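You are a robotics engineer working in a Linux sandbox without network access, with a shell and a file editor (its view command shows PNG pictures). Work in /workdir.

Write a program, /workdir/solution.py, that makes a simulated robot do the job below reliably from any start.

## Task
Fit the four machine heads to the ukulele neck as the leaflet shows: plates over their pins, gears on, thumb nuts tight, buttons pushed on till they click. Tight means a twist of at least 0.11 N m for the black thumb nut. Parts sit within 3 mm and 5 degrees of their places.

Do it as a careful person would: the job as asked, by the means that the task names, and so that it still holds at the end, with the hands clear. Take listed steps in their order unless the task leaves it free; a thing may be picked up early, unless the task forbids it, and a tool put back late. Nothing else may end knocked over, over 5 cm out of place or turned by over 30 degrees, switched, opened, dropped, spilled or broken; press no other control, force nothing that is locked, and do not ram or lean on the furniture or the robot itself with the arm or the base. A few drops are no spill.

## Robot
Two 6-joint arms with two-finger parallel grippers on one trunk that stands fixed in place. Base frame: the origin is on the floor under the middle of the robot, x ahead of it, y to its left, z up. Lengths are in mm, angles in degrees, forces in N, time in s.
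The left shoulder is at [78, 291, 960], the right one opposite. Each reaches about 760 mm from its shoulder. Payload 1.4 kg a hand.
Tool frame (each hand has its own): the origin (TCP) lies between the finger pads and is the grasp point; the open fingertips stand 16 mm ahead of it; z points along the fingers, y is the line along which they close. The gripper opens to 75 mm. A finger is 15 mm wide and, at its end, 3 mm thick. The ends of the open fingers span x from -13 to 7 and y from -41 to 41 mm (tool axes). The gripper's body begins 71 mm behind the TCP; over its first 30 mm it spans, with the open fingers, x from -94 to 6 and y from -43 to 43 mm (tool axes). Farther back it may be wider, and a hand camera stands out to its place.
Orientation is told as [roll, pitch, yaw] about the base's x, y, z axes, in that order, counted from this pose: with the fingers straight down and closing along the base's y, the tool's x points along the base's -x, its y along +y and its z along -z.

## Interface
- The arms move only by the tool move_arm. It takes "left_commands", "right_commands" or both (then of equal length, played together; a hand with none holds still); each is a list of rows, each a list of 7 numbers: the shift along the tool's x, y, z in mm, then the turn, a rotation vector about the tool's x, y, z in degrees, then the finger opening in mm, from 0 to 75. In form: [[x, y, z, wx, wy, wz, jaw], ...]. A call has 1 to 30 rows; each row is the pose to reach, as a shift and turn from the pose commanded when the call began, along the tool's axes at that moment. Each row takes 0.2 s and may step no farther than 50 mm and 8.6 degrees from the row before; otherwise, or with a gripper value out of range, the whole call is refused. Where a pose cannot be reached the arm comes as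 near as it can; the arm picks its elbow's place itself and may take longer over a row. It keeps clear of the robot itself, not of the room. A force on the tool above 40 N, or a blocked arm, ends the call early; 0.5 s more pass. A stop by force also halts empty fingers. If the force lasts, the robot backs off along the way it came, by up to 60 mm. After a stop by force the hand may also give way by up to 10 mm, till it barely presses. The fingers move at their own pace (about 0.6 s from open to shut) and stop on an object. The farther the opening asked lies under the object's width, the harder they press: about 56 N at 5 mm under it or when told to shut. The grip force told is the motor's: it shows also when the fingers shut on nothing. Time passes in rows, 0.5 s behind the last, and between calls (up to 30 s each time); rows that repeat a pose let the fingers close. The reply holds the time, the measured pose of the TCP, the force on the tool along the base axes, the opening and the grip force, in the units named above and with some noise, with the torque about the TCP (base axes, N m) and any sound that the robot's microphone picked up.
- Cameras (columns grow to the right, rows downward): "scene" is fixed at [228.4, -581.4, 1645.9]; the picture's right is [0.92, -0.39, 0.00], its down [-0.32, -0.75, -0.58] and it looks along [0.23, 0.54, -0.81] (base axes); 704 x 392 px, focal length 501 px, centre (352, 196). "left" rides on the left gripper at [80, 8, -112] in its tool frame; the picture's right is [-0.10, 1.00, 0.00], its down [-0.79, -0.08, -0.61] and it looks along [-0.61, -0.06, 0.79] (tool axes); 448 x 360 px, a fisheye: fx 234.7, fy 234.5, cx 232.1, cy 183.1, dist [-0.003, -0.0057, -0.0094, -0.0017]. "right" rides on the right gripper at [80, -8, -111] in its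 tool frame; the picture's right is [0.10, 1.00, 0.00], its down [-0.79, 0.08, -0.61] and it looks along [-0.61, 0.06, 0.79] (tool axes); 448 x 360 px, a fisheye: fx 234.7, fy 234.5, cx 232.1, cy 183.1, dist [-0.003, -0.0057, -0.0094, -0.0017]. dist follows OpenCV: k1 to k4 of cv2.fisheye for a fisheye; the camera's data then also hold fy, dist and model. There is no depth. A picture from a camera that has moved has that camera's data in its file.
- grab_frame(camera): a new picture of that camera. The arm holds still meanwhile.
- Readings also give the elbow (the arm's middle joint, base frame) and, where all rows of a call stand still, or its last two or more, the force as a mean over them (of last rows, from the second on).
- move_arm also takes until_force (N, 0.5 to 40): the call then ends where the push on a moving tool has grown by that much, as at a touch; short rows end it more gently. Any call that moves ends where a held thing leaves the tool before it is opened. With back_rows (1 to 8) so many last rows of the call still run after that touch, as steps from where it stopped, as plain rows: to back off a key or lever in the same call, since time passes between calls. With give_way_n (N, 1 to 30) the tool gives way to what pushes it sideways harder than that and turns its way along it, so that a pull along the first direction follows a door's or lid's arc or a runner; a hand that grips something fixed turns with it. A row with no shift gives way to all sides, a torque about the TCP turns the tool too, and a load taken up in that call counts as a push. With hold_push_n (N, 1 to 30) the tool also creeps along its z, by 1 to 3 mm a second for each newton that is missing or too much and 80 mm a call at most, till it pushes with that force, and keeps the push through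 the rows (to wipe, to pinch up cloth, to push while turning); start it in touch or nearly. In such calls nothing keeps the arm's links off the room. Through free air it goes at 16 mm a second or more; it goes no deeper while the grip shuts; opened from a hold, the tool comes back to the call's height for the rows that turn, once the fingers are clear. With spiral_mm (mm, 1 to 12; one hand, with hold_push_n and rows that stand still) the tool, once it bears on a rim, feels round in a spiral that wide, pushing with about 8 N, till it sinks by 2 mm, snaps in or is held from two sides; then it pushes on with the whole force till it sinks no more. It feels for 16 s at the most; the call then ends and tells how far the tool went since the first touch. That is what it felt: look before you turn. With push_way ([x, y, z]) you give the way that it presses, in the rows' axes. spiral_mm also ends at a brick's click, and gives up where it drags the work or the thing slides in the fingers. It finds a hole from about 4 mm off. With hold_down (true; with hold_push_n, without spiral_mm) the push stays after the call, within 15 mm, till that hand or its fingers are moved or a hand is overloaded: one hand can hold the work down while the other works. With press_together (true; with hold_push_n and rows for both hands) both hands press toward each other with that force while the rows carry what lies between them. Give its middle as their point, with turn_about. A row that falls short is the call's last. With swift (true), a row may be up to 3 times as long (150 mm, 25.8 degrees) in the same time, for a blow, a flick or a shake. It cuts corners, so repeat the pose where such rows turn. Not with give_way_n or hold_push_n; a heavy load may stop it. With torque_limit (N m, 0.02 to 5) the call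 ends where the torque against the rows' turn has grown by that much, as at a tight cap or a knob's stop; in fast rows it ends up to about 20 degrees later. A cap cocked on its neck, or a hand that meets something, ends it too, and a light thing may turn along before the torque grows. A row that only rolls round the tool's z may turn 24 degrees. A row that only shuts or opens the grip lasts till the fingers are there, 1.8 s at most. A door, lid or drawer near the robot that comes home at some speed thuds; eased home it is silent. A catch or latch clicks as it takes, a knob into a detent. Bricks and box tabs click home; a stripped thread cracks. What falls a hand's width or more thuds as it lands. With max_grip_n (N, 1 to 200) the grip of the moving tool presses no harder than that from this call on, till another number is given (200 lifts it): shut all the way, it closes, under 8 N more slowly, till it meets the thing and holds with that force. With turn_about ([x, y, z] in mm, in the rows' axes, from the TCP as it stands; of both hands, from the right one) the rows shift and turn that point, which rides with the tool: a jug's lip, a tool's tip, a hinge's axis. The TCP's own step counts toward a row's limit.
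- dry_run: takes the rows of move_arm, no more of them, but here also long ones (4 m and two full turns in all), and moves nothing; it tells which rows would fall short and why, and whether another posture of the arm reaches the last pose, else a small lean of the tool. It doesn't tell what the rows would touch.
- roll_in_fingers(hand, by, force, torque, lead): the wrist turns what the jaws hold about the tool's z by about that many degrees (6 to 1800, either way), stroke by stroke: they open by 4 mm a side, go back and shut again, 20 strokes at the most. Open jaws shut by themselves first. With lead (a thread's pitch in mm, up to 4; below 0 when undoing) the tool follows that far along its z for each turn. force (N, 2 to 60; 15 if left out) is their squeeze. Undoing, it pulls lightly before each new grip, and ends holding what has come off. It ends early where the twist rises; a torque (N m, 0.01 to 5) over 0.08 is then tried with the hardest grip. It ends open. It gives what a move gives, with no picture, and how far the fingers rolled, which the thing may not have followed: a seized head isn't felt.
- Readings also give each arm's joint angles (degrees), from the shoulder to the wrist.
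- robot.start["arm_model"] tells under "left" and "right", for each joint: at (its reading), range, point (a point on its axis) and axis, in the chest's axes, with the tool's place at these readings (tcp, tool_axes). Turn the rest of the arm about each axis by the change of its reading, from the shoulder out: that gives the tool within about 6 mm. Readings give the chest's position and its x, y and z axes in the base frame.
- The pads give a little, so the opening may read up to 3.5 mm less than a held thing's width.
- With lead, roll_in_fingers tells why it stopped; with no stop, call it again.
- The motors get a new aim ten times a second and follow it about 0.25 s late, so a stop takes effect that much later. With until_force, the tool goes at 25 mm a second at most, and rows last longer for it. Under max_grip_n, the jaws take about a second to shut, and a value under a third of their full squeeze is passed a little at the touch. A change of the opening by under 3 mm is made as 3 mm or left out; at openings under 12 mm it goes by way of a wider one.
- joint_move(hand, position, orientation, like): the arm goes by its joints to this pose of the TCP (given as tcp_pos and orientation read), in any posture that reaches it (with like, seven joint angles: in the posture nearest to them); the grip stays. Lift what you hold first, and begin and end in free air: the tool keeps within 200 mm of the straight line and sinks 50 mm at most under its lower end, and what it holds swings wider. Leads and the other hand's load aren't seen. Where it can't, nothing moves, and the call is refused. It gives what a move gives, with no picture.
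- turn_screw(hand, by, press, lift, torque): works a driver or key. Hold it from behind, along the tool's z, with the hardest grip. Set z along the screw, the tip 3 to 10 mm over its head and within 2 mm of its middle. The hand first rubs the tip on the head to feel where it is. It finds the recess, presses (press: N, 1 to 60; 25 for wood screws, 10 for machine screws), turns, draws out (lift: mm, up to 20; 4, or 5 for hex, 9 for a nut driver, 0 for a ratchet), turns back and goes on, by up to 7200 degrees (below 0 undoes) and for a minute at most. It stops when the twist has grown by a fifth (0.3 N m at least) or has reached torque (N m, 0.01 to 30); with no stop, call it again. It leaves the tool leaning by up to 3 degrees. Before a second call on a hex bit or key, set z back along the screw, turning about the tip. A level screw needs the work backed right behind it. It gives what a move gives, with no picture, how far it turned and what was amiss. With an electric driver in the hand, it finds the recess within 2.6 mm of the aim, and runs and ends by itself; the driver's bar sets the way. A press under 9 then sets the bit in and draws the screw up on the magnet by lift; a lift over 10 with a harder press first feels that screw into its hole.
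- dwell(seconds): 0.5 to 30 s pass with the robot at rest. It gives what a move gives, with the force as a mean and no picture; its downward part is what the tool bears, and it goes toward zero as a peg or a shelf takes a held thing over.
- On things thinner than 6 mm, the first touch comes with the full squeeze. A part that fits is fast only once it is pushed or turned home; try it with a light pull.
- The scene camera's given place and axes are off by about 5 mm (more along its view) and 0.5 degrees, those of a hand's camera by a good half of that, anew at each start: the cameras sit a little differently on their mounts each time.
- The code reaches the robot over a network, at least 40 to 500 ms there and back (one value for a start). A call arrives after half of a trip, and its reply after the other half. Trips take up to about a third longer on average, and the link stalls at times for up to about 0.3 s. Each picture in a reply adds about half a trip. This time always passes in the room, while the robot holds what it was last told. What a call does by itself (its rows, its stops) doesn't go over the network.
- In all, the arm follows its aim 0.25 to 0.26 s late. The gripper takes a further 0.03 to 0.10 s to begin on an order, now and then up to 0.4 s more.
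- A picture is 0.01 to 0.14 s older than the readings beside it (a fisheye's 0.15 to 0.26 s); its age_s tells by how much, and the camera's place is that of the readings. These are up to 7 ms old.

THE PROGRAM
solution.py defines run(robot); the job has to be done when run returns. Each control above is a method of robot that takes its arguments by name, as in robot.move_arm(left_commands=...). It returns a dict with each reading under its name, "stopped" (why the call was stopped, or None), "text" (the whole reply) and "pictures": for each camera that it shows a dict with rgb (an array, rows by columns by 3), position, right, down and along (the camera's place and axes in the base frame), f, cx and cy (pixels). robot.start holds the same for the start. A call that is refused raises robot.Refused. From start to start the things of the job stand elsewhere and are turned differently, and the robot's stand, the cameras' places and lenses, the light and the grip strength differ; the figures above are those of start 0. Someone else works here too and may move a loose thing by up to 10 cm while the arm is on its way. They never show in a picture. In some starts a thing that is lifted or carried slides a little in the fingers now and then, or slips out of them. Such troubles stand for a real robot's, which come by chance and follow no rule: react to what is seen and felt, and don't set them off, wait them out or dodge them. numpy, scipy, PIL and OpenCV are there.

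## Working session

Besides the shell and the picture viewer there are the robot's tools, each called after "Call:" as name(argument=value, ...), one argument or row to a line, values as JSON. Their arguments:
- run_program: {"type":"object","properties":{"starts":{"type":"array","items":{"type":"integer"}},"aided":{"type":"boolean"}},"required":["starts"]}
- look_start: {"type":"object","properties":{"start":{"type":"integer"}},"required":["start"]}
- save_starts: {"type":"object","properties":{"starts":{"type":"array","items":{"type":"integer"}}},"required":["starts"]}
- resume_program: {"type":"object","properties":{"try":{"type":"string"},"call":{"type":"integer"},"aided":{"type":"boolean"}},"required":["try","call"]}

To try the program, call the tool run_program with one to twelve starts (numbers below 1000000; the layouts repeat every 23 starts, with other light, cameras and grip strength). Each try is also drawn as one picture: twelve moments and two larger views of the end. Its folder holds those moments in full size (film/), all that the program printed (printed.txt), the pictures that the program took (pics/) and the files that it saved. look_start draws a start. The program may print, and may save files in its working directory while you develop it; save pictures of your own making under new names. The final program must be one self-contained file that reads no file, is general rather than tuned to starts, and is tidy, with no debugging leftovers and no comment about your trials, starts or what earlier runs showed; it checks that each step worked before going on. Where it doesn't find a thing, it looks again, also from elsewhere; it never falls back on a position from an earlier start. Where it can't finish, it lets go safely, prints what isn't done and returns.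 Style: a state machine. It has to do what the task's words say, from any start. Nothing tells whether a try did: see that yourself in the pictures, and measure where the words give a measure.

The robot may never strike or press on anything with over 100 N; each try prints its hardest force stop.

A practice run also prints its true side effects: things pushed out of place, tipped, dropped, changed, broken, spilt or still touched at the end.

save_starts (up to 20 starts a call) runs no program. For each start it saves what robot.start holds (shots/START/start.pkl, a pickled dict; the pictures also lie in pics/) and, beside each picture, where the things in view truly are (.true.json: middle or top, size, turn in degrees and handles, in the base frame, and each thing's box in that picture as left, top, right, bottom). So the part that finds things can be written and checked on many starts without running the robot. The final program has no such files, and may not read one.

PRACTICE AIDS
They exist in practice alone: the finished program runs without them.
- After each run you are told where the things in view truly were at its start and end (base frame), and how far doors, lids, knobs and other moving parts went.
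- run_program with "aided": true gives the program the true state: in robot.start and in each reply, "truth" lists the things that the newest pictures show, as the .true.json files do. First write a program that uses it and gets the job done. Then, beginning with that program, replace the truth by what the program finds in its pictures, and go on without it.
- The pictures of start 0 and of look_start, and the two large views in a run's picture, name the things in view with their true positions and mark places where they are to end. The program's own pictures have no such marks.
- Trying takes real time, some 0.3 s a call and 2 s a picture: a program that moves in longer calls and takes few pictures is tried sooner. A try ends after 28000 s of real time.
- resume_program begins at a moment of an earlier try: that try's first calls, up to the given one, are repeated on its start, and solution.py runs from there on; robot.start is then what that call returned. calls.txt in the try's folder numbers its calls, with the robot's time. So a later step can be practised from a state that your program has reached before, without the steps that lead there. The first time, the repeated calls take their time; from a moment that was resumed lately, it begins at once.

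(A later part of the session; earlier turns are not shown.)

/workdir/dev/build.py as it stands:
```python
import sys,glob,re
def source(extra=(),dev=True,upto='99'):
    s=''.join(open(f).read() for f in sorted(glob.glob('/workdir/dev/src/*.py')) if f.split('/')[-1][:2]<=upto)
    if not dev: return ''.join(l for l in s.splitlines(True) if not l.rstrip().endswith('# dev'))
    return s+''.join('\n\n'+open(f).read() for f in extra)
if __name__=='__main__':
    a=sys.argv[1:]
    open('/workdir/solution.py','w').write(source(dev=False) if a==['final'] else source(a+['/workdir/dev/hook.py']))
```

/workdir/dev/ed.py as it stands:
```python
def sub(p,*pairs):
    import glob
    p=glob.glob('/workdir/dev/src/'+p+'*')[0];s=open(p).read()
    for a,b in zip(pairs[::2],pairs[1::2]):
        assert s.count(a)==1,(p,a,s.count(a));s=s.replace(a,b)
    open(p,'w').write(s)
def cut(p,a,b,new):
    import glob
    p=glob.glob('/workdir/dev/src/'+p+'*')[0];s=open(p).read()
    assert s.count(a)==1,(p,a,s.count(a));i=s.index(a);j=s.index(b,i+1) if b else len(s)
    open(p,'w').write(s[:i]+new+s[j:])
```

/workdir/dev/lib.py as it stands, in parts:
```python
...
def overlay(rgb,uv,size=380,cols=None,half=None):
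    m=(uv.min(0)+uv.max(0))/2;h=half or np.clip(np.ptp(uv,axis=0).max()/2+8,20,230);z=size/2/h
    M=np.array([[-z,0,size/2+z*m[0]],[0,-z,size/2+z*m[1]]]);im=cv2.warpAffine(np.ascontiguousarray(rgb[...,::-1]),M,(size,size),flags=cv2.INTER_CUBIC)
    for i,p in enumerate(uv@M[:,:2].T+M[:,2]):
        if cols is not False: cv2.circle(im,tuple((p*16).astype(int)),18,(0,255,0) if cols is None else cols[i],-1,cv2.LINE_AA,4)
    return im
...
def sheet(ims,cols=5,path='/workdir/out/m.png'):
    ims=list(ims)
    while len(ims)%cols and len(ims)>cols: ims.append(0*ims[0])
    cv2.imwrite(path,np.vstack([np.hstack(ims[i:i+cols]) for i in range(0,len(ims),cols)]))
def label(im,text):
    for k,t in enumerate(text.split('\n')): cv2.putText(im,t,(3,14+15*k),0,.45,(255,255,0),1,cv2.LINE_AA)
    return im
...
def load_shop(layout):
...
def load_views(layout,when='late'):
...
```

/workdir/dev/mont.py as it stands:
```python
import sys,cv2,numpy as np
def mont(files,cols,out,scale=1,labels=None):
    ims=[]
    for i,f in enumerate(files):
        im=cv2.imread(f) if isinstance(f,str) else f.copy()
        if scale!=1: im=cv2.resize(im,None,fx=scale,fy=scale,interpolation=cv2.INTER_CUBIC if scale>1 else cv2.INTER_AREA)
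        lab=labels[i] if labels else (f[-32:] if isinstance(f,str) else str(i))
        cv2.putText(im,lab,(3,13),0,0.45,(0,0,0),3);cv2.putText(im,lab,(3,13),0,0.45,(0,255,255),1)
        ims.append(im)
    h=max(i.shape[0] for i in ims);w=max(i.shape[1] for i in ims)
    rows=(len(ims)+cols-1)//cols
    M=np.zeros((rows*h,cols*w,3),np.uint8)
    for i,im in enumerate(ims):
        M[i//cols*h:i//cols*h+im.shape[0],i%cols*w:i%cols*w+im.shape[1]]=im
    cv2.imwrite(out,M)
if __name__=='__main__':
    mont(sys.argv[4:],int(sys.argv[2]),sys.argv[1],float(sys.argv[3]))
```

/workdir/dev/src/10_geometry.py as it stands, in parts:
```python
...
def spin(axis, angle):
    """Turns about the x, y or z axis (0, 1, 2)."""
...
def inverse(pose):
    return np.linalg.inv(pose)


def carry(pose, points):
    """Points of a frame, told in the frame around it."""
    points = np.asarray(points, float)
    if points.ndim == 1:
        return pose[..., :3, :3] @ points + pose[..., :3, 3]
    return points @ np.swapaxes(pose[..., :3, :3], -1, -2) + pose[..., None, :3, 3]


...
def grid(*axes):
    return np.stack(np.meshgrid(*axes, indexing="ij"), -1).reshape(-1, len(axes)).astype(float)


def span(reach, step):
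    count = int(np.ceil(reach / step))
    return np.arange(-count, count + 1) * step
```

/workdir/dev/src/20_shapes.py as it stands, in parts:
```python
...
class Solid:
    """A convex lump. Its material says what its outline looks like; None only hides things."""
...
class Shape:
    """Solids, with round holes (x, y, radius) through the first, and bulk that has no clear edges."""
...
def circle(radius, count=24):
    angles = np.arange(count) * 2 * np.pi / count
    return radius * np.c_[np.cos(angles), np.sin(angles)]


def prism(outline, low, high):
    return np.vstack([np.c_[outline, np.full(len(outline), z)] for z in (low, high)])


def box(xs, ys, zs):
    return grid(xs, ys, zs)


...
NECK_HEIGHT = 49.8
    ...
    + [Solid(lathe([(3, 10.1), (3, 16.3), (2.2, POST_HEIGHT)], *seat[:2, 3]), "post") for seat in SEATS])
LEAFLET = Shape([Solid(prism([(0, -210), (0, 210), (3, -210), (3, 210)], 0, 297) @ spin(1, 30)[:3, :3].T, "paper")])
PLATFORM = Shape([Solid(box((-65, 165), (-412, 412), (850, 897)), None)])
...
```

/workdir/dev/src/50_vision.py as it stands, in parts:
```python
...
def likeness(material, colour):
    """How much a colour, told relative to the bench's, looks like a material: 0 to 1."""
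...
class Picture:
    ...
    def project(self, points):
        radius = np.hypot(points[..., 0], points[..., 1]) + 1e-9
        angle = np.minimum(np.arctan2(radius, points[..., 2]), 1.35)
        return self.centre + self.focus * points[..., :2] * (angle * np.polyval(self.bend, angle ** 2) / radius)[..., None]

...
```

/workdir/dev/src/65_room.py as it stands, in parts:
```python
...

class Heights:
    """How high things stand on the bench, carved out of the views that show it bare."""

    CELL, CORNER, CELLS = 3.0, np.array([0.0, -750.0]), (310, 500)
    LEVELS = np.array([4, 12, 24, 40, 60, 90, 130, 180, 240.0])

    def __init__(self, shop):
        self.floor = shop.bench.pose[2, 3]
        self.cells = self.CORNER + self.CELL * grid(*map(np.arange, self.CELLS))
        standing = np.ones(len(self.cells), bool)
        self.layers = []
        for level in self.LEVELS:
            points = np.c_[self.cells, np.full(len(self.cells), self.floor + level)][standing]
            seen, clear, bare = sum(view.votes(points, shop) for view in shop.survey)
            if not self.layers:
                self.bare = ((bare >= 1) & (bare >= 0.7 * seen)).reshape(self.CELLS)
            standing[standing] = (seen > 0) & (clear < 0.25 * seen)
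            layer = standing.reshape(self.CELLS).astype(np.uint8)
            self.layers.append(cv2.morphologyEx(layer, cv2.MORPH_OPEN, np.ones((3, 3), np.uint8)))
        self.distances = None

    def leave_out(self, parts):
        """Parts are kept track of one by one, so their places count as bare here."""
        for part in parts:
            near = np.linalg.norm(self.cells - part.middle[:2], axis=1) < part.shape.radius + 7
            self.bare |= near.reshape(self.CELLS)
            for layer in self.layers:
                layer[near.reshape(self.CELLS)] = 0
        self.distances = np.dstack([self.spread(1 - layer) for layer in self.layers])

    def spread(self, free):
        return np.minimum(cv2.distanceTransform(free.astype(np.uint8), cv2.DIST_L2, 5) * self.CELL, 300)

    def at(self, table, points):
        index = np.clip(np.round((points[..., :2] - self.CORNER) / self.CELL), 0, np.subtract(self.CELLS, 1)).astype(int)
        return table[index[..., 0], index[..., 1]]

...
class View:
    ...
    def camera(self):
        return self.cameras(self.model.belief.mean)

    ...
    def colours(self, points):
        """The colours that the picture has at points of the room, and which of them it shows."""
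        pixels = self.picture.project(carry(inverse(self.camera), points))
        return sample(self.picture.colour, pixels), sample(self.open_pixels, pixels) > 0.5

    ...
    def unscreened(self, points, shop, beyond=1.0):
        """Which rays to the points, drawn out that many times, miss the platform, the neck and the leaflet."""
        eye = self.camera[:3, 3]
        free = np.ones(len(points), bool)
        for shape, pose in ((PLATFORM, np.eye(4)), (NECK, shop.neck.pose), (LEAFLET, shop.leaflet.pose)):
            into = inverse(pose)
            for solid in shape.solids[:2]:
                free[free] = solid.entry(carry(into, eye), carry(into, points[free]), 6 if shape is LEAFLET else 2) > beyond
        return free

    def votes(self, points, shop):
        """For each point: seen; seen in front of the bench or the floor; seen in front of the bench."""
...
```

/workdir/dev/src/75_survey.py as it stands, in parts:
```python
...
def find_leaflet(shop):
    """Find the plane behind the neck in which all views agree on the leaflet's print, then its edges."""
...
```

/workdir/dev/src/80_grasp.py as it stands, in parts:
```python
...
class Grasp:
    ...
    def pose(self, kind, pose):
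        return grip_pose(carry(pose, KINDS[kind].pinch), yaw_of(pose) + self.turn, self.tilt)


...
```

View /workdir/runs/026_start20/film.png

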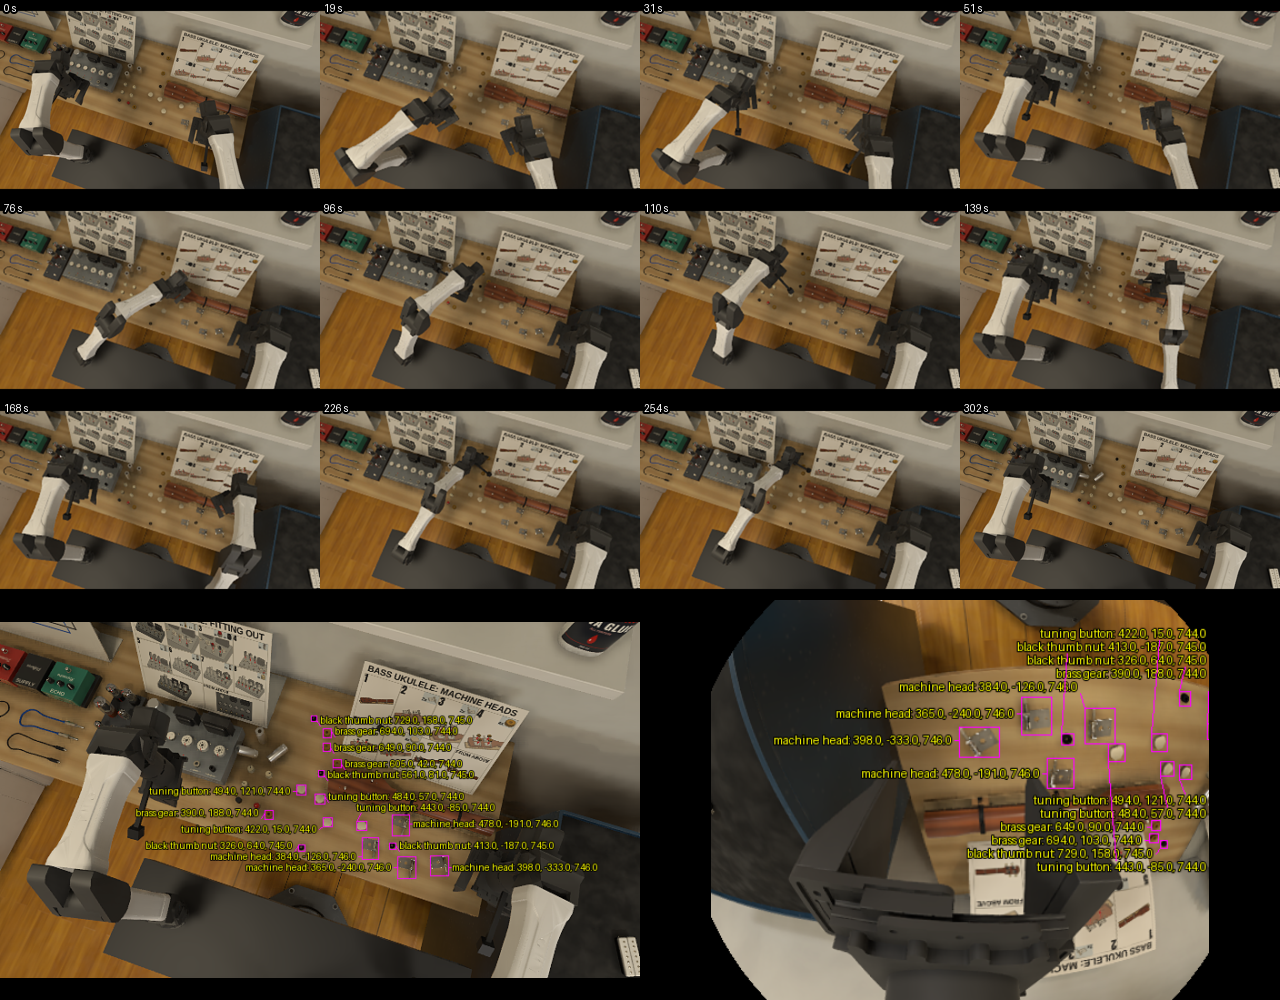

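```bash
cd /workdir && cat > dev/t4.py <<'EOF'
from lib import *
ims=[]
for L in (20,3,18):
    shop=load_views(L);c=[]
    P=carry(shop.neck.pose,np.array([(x,y,z) for x,y in ((63,272),(11,330),(63,330)) for z in (-NECK_HEIGHT,16)]))
    for v in shop.survey:
        col,sh=v.colours(P)
        if sh.sum()>=4: c.append((np.linalg.norm(v.camera[:3,3]-P.mean(0)),v))
    print(L,len(c),[round(a[0]) for a in c])
    for d,v in sorted(c,key=lambda a:a[0])[:3]:
        uv=v.picture.project(carry(inverse(v.camera),P));rgb=(255*(v.picture.light/255)**(1/2.2)).round().astype(np.uint8)
        ims.append(overlay(rgb,uv,250,half=70))
        b=likeness('bench',v.picture.colour);ims.append(overlay(np.dstack([b*255]*3).astype(np.uint8),uv,250,half=70))
sheet(ims,6)
a=cv2.imread('/workdir/out/m.png');b=np.hstack([cv2.resize(cv2.imread(sorted(glob.glob(f'/workdir/runs/026_start{s}/film/*'))[k]),(500,280)) for s,k in ((3,0),(3,-1),(21,-1))])
cv2.imwrite('/workdir/out/m.png',np.vstack([a,b]))
for s in (3,14):
    for n,c in enumerate(pickle.load(open(f'/workdir/runs/026_start{s}/log.pkl','rb'))[1]):
        tr=c[2].get('truth') or [];tr=tr if isinstance(tr,list) else next(v for v in tr.values() if isinstance(v,list))
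        for t in tr:
            if 'leaf' in t['name'] and c[0]=='grab_frame': print(s,n,t)
EOF
python3 dev/t4.py
```

```text
20 11 [509, 777, 506, 503, 691, 626, 472, 476, 311, 347, 458]
3 10 [470, 476, 416, 620, 712, 655, 440, 299, 285, 267]
18 11 [404, 855, 457, 565, 669, 474, 631, 537, 285, 289, 287]
```

View /workdir/out/m.png

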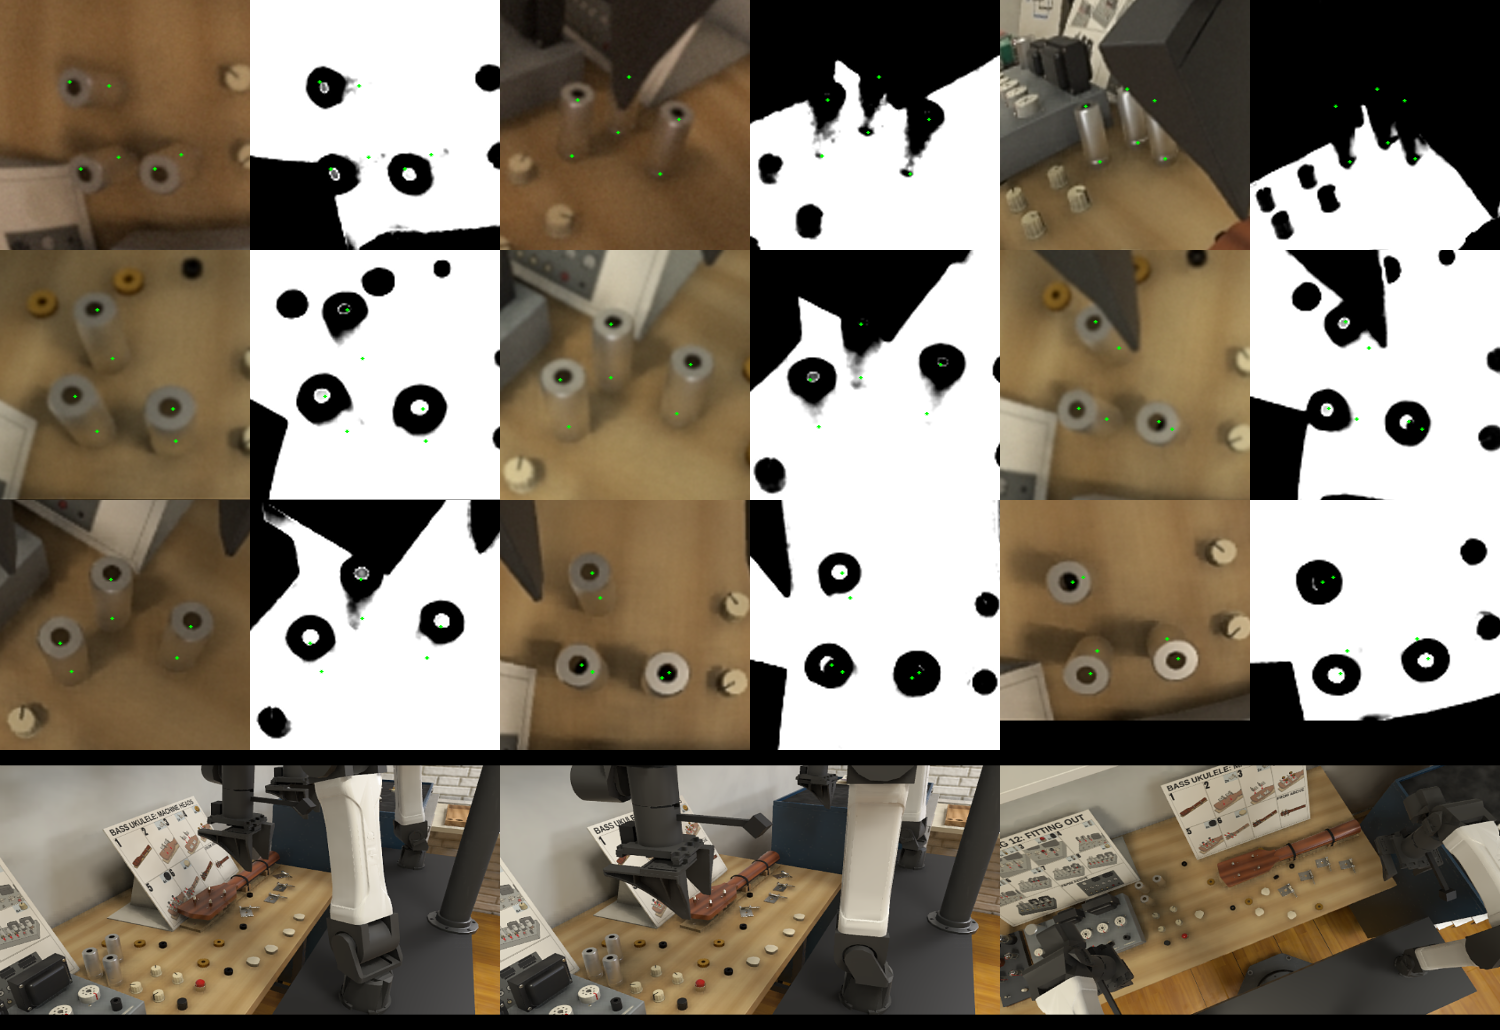

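```bash
cd /workdir && python3 - <<'EOF'
import sys;sys.path.insert(0,'dev')
from ed import *
cut('65','class Heights:','    def leave_out','''class Heights:
    """How high things stand on the bench, carved out of the views that show it bare.

    Shiny things mirror the bench in their flanks, so up to some height a top alone counts too."""

    CELL, CORNER, CELLS = 3.0, np.array([0.0, -750.0]), (310, 500)
    LEVELS = np.array([4, 12, 22, 33, 44, 54, 64, 74, 95, 130, 180, 240.0])
    SHINY = 75

    def __init__(self, shop):
        self.floor = shop.bench.pose[2, 3]
        self.cells = self.CORNER + self.CELL * grid(*map(np.arange, self.CELLS))
        standing = np.ones(len(self.cells), bool)
        self.layers = []
        for level in self.LEVELS:
            asked = standing | (level < self.SHINY)
            points = np.c_[self.cells, np.full(len(self.cells), self.floor + level)][asked]
            seen, clear, bare = sum(view.votes(points, shop) for view in shop.survey)
            if not self.layers:
                self.bare = ((bare >= 1) & (bare >= 0.7 * seen)).reshape(self.CELLS)
            standing[asked] = (seen >= np.where(standing[asked], 1, 3)) & (clear < 0.25 * seen)
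            layer = cv2.morphologyEx(standing.reshape(self.CELLS).astype(np.uint8), cv2.MORPH_OPEN, np.ones((3, 3), np.uint8))
            self.layers.append(layer)
        self.distances = None

''')
EOF
cat > dev/t4.py <<'EOF'
from lib import *
ims=[]
for L in range(int(sys.argv[1]),23,2):
    shop=load_views(L);find_leaflet(shop);t=time.time();h=shop.heights=Heights(shop);t=time.time()-t
    old=load_shop(L);H=np.max([l*z for l,z in zip(h.layers,h.LEVELS)],axis=0)
    g=grid(np.arange(380,-260,-2),np.arange(460,-300,-2),[0]);P=carry(shop.neck.pose,g);v=h.at(H,P).reshape(320,380);b=h.at(h.bare,P).reshape(320,380)
    im=np.zeros((320,380,3),np.uint8);im[b]=(60,90,110);c=cv2.applyColorMap(np.clip(v*2+30,0,255).astype(np.uint8),cv2.COLORMAP_JET);im[v>0]=c[v>0]
    px=lambda l:(int((460-l[1])/2),int((380-l[0])/2))
    for p in old.parts:
        if p.trust>.6: cv2.circle(im,px(carry(inverse(shop.neck.pose),p.middle)),int(p.shape.radius/2),(255,255,255),1)
    sh=[h.at(H,carry(shop.neck.pose,grid(x+span(12,3),y+span(12,3),[0]))).max() for x,y in ((63,272),(11,330),(63,330))]
    print(L,sh,f'{t:.0f}s',flush=True);cv2.imwrite(f'/workdir/out/h{L}.png',label(im,str(L)))
EOF
python3 dev/t4.py 0 > out/a.txt & python3 dev/t4.py 1; wait; cat out/a.txt; python3 -c "
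import sys;sys.path.insert(0,'dev')
from lib import *
sheet([cv2.imread(f'out/h{L}.png') for L in range(20)],5)"
```

```text
1 [np.float64(74.0), np.float64(240.0), np.float64(240.0)] 9s
3 [np.float64(74.0), np.float64(95.0), np.float64(240.0)] 8s
5 [np.float64(74.0), np.float64(240.0), np.float64(240.0)] 9s
7 [np.float64(74.0), np.float64(180.0), np.float64(240.0)] 8s
9 [np.float64(74.0), np.float64(240.0), np.float64(240.0)] 10s
11 [np.float64(74.0), np.float64(180.0), np.float64(130.0)] 10s
13 [np.float64(74.0), np.float64(95.0), np.float64(240.0)] 10s
15 [np.float64(74.0), np.float64(95.0), np.float64(240.0)] 9s
17 [np.float64(74.0), np.float64(240.0), np.float64(240.0)] 10s
19 [np.float64(74.0), np.float64(95.0), np.float64(74.0)] 10s
21 [np.float64(74.0), np.float64(240.0), np.float64(240.0)] 10s
0 [np.float64(74.0), np.float64(240.0), np.float64(240.0)] 9s
2 [np.float64(74.0), np.float64(95.0), np.float64(74.0)] 8s
4 [np.float64(74.0), np.float64(74.0), np.float64(240.0)] 8s
6 [np.float64(74.0), np.float64(95.0), np.float64(74.0)] 9s
8 [np.float64(74.0), np.float64(95.0), np.float64(74.0)] 8s
10 [np.float64(74.0), np.float64(130.0), np.float64(240.0)] 10s
12 [np.float64(74.0), np.float64(95.0), np.float64(240.0)] 10s
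14 [np.float64(74.0), np.float64(240.0), np.float64(240.0)] 8s
16 [np.float64(74.0), np.float64(74.0), np.float64(240.0)] 9s
18 [np.float64(95.0), np.float64(74.0), np.float64(180.0)] 8s
20 [np.float64(74.0), np.float64(240.0), np.float64(240.0)] 10s
22 [np.float64(74.0), np.float64(240.0), np.float64(240.0)] 10s
```

View /workdir/out/m.png

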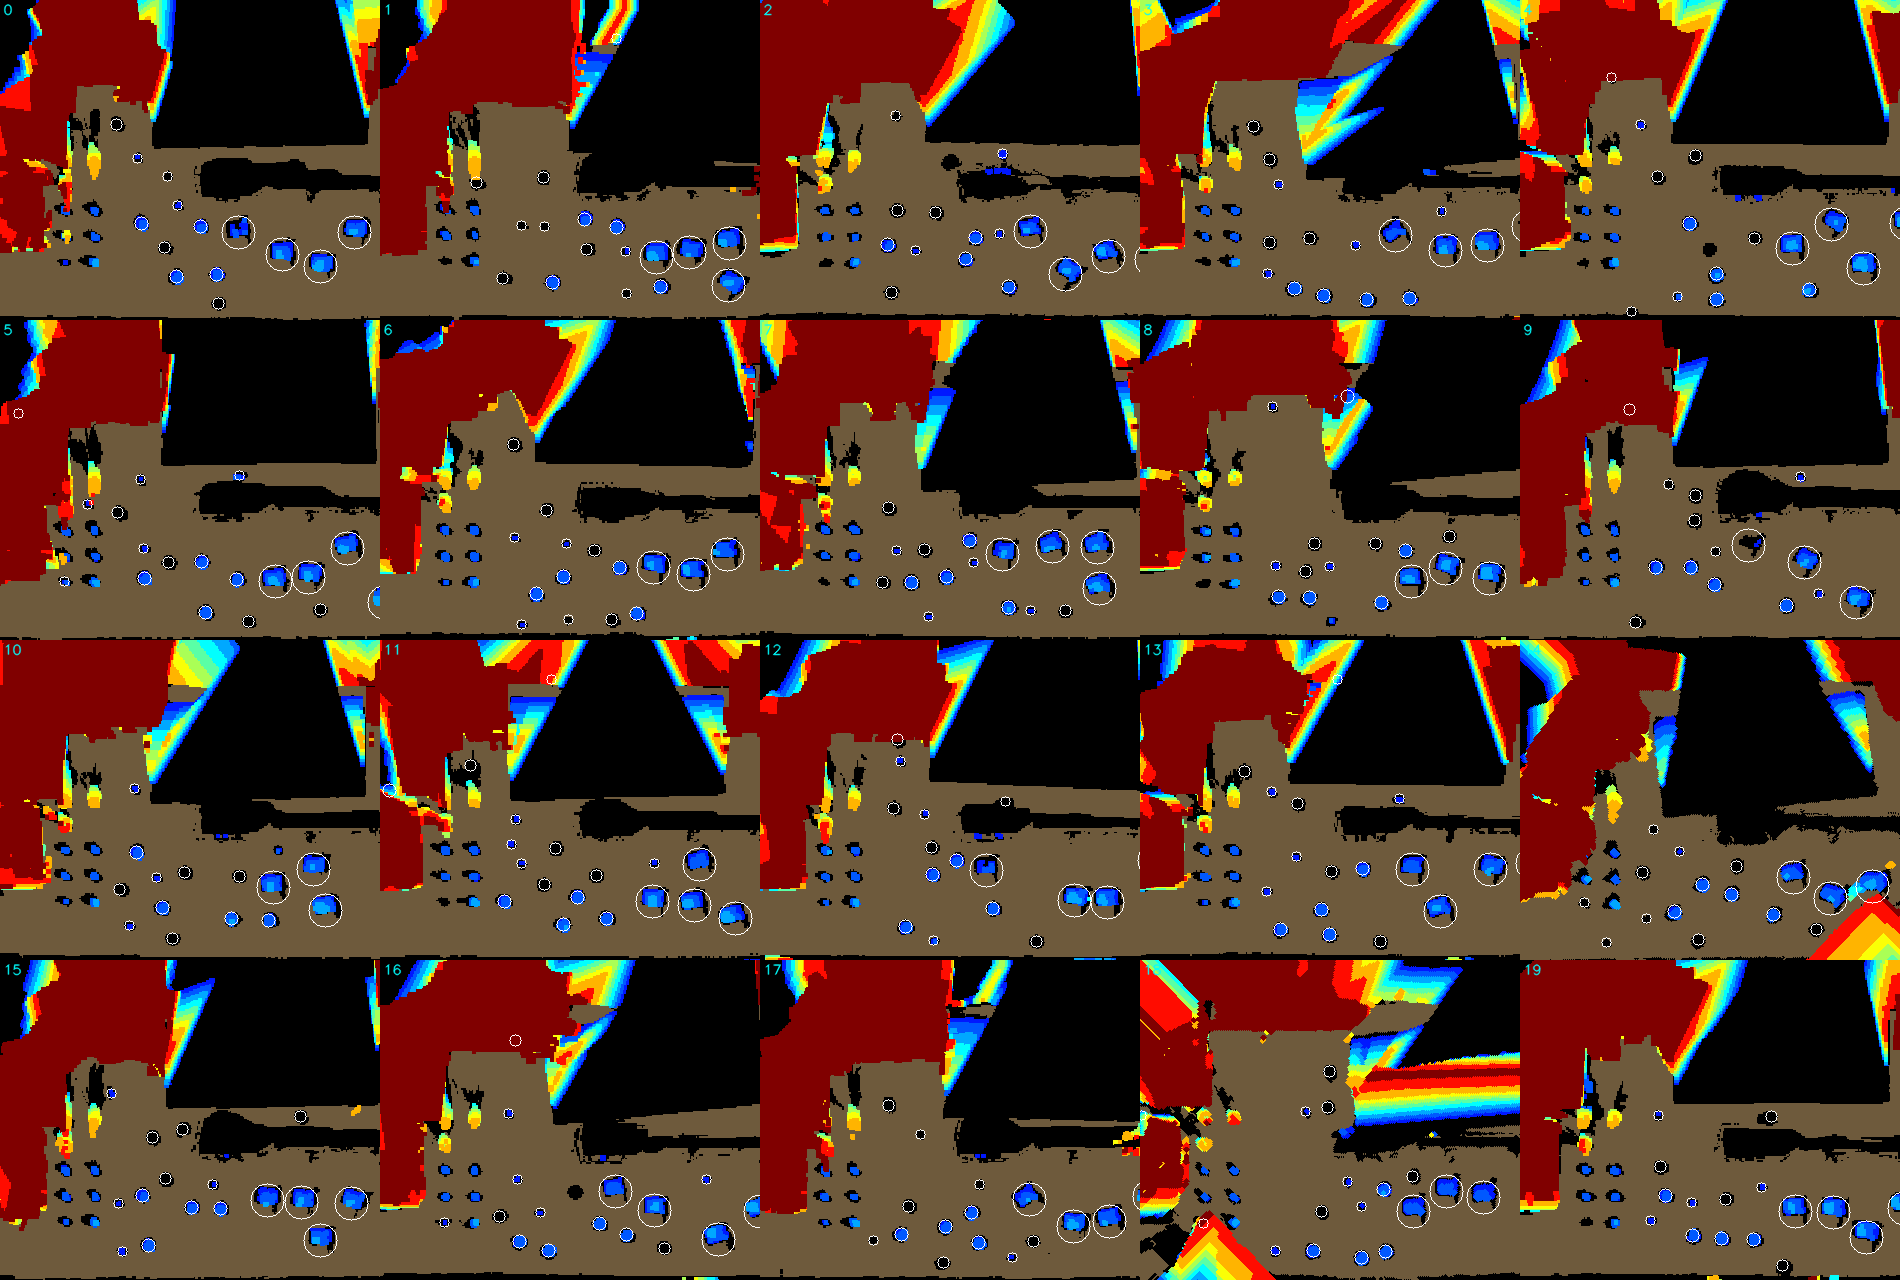

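```bash
cd /workdir && python3 - <<'EOF'
import sys;sys.path.insert(0,'dev')
from ed import *
cut('65','''        for level in self.LEVELS:
            asked''','    def leave_out','''        for level in self.LEVELS:
            points = np.c_[self.cells, np.full(len(self.cells), self.floor + level)]
            seen, clear, bare = sum(view.votes(points[standing], shop) for view in shop.survey)
            if not self.layers:
                self.bare = ((bare >= 1) & (bare >= 0.7 * seen)).reshape(self.CELLS)
                self.top = cv2.morphologyEx(self.bare.astype(np.uint8), cv2.MORPH_CLOSE, np.ones((15, 15), np.uint8)) > 0
            standing[standing] = (seen > 0) & (clear < 0.25 * seen)
            layer = standing.copy()
            if 20 < level < self.SHINY:
                layer[self.top.ravel()] |= self.floating(shop, points[self.top.ravel()])
            self.layers.append(cv2.morphologyEx(layer.reshape(self.CELLS).astype(np.uint8), cv2.MORPH_OPEN, np.ones((3, 3), np.uint8)))
        self.distances = None

    def floating(self, shop, points):
        """Which points hide the bench from several views and lie in front of it in hardly any."""
        seen = clear = hiding = 0
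        for view in shop.survey:
            eye, votes = view.camera[:3, 3], view.votes(points, shop)
            behind = eye + (points - eye) * (eye[2] - self.floor) / (eye[2] - points[:, 2:])
            seen, clear, hiding = seen + votes[0], clear + votes[1], hiding + (votes[0] > votes[1]) * self.at(self.top, behind)
        return (hiding >= 2) & (seen >= 3) & (clear < 0.2 * seen)

''')
sub('65','for solid in shape.solids[:2]:','for solid in shape.body[:2]:')
sub('20','''LEAFLET = Shape([Solid(prism([(0, -210), (0, 210), (3, -210), (3, 210)], 0, 297) @ spin(1, 30)[:3, :3].T, "paper")])''',
'''SHEET = carry(spin(1, 30), box((0, 3), (-210, 210), (0, 297)))
LEAFLET = Shape([Solid(SHEET, "paper")], bulk=[Solid(np.vstack([SHEET, box([190], (-210, 210), (0, 3))]), None)])''')
EOF
python3 dev/t4.py 0 > out/a.txt & python3 dev/t4.py 1 > out/b.txt; wait; cat out/a.txt out/b.txt | sed 's/np.float64//g' | tr '\n' ';'; python3 -c "
import sys;sys.path.insert(0,'dev')
from lib import *
sheet([cv2.resize(cv2.imread(f'out/h{L}.png'),None,fx=.8,fy=.8,interpolation=cv2.INTER_AREA) for L in range(23)],6)"
```

```text
0 [(74.0), (74.0), (240.0)] 8s;2 [(74.0), (74.0), (74.0)] 7s;4 [(74.0), (74.0), (74.0)] 6s;6 [(74.0), (74.0), (74.0)] 7s;8 [(74.0), (74.0), (74.0)] 7s;10 [(74.0), (74.0), (74.0)] 7s;12 [(74.0), (74.0), (74.0)] 7s;14 [(74.0), (44.0), (240.0)] 5s;16 [(74.0), (74.0), (74.0)] 7s;18 [(74.0), (74.0), (74.0)] 6s;20 [(74.0), (74.0), (240.0)] 8s;22 [(74.0), (74.0), (0.0)] 8s;1 [(74.0), (74.0), (240.0)] 8s;3 [(74.0), (74.0), (74.0)] 6s;5 [(74.0), (74.0), (240.0)] 7s;7 [(74.0), (74.0), (74.0)] 7s;9 [(74.0), (74.0), (74.0)] 8s;11 [(74.0), (74.0), (74.0)] 8s;13 [(74.0), (74.0), (74.0)] 7s;15 [(74.0), (74.0), (74.0)] 7s;17 [(74.0), (74.0), (0.0)] 7s;19 [(74.0), (74.0), (74.0)] 7s;21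 [(74.0), (74.0), (240.0)] 7s;
```

View /workdir/out/m.png

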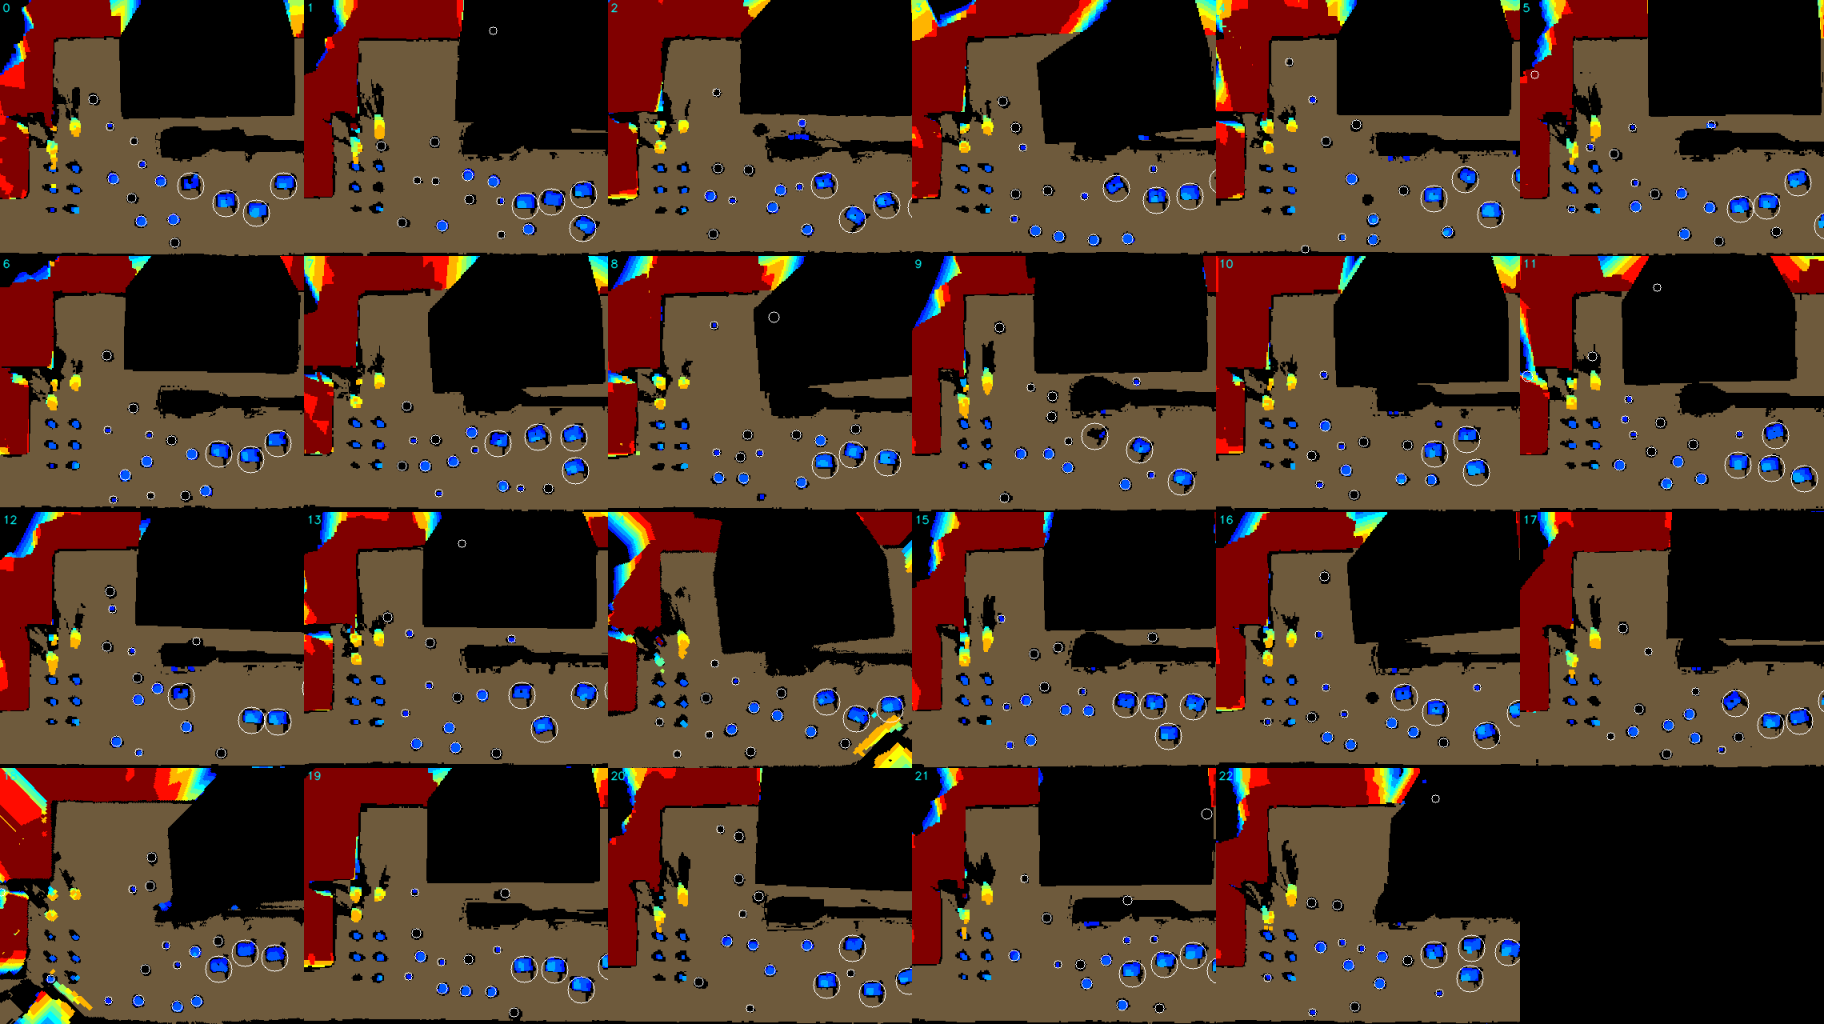

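```bash
cd /workdir && ls && wc -l dev/src/*.py
```

```text
bak
dev
out
pics
runs
shots
solution.py
start0
    18 dev/src/00_head.py
    85 dev/src/10_geometry.py
   154 dev/src/20_shapes.py
    69 dev/src/30_kinematics.py
   172 dev/src/40_estimate.py
   233 dev/src/50_vision.py
   140 dev/src/60_arm.py
   129 dev/src/65_room.py
   183 dev/src/70_shop.py
    78 dev/src/73_parts.py
   153 dev/src/75_survey.py
   136 dev/src/80_grasp.py
    74 dev/src/82_slide.py
   155 dev/src/85_skills.py
    53 dev/src/86_stock.py
    91 dev/src/87_nut.py
    80 dev/src/88_button.py
   228 dev/src/90_machine.py
  2231 total
```

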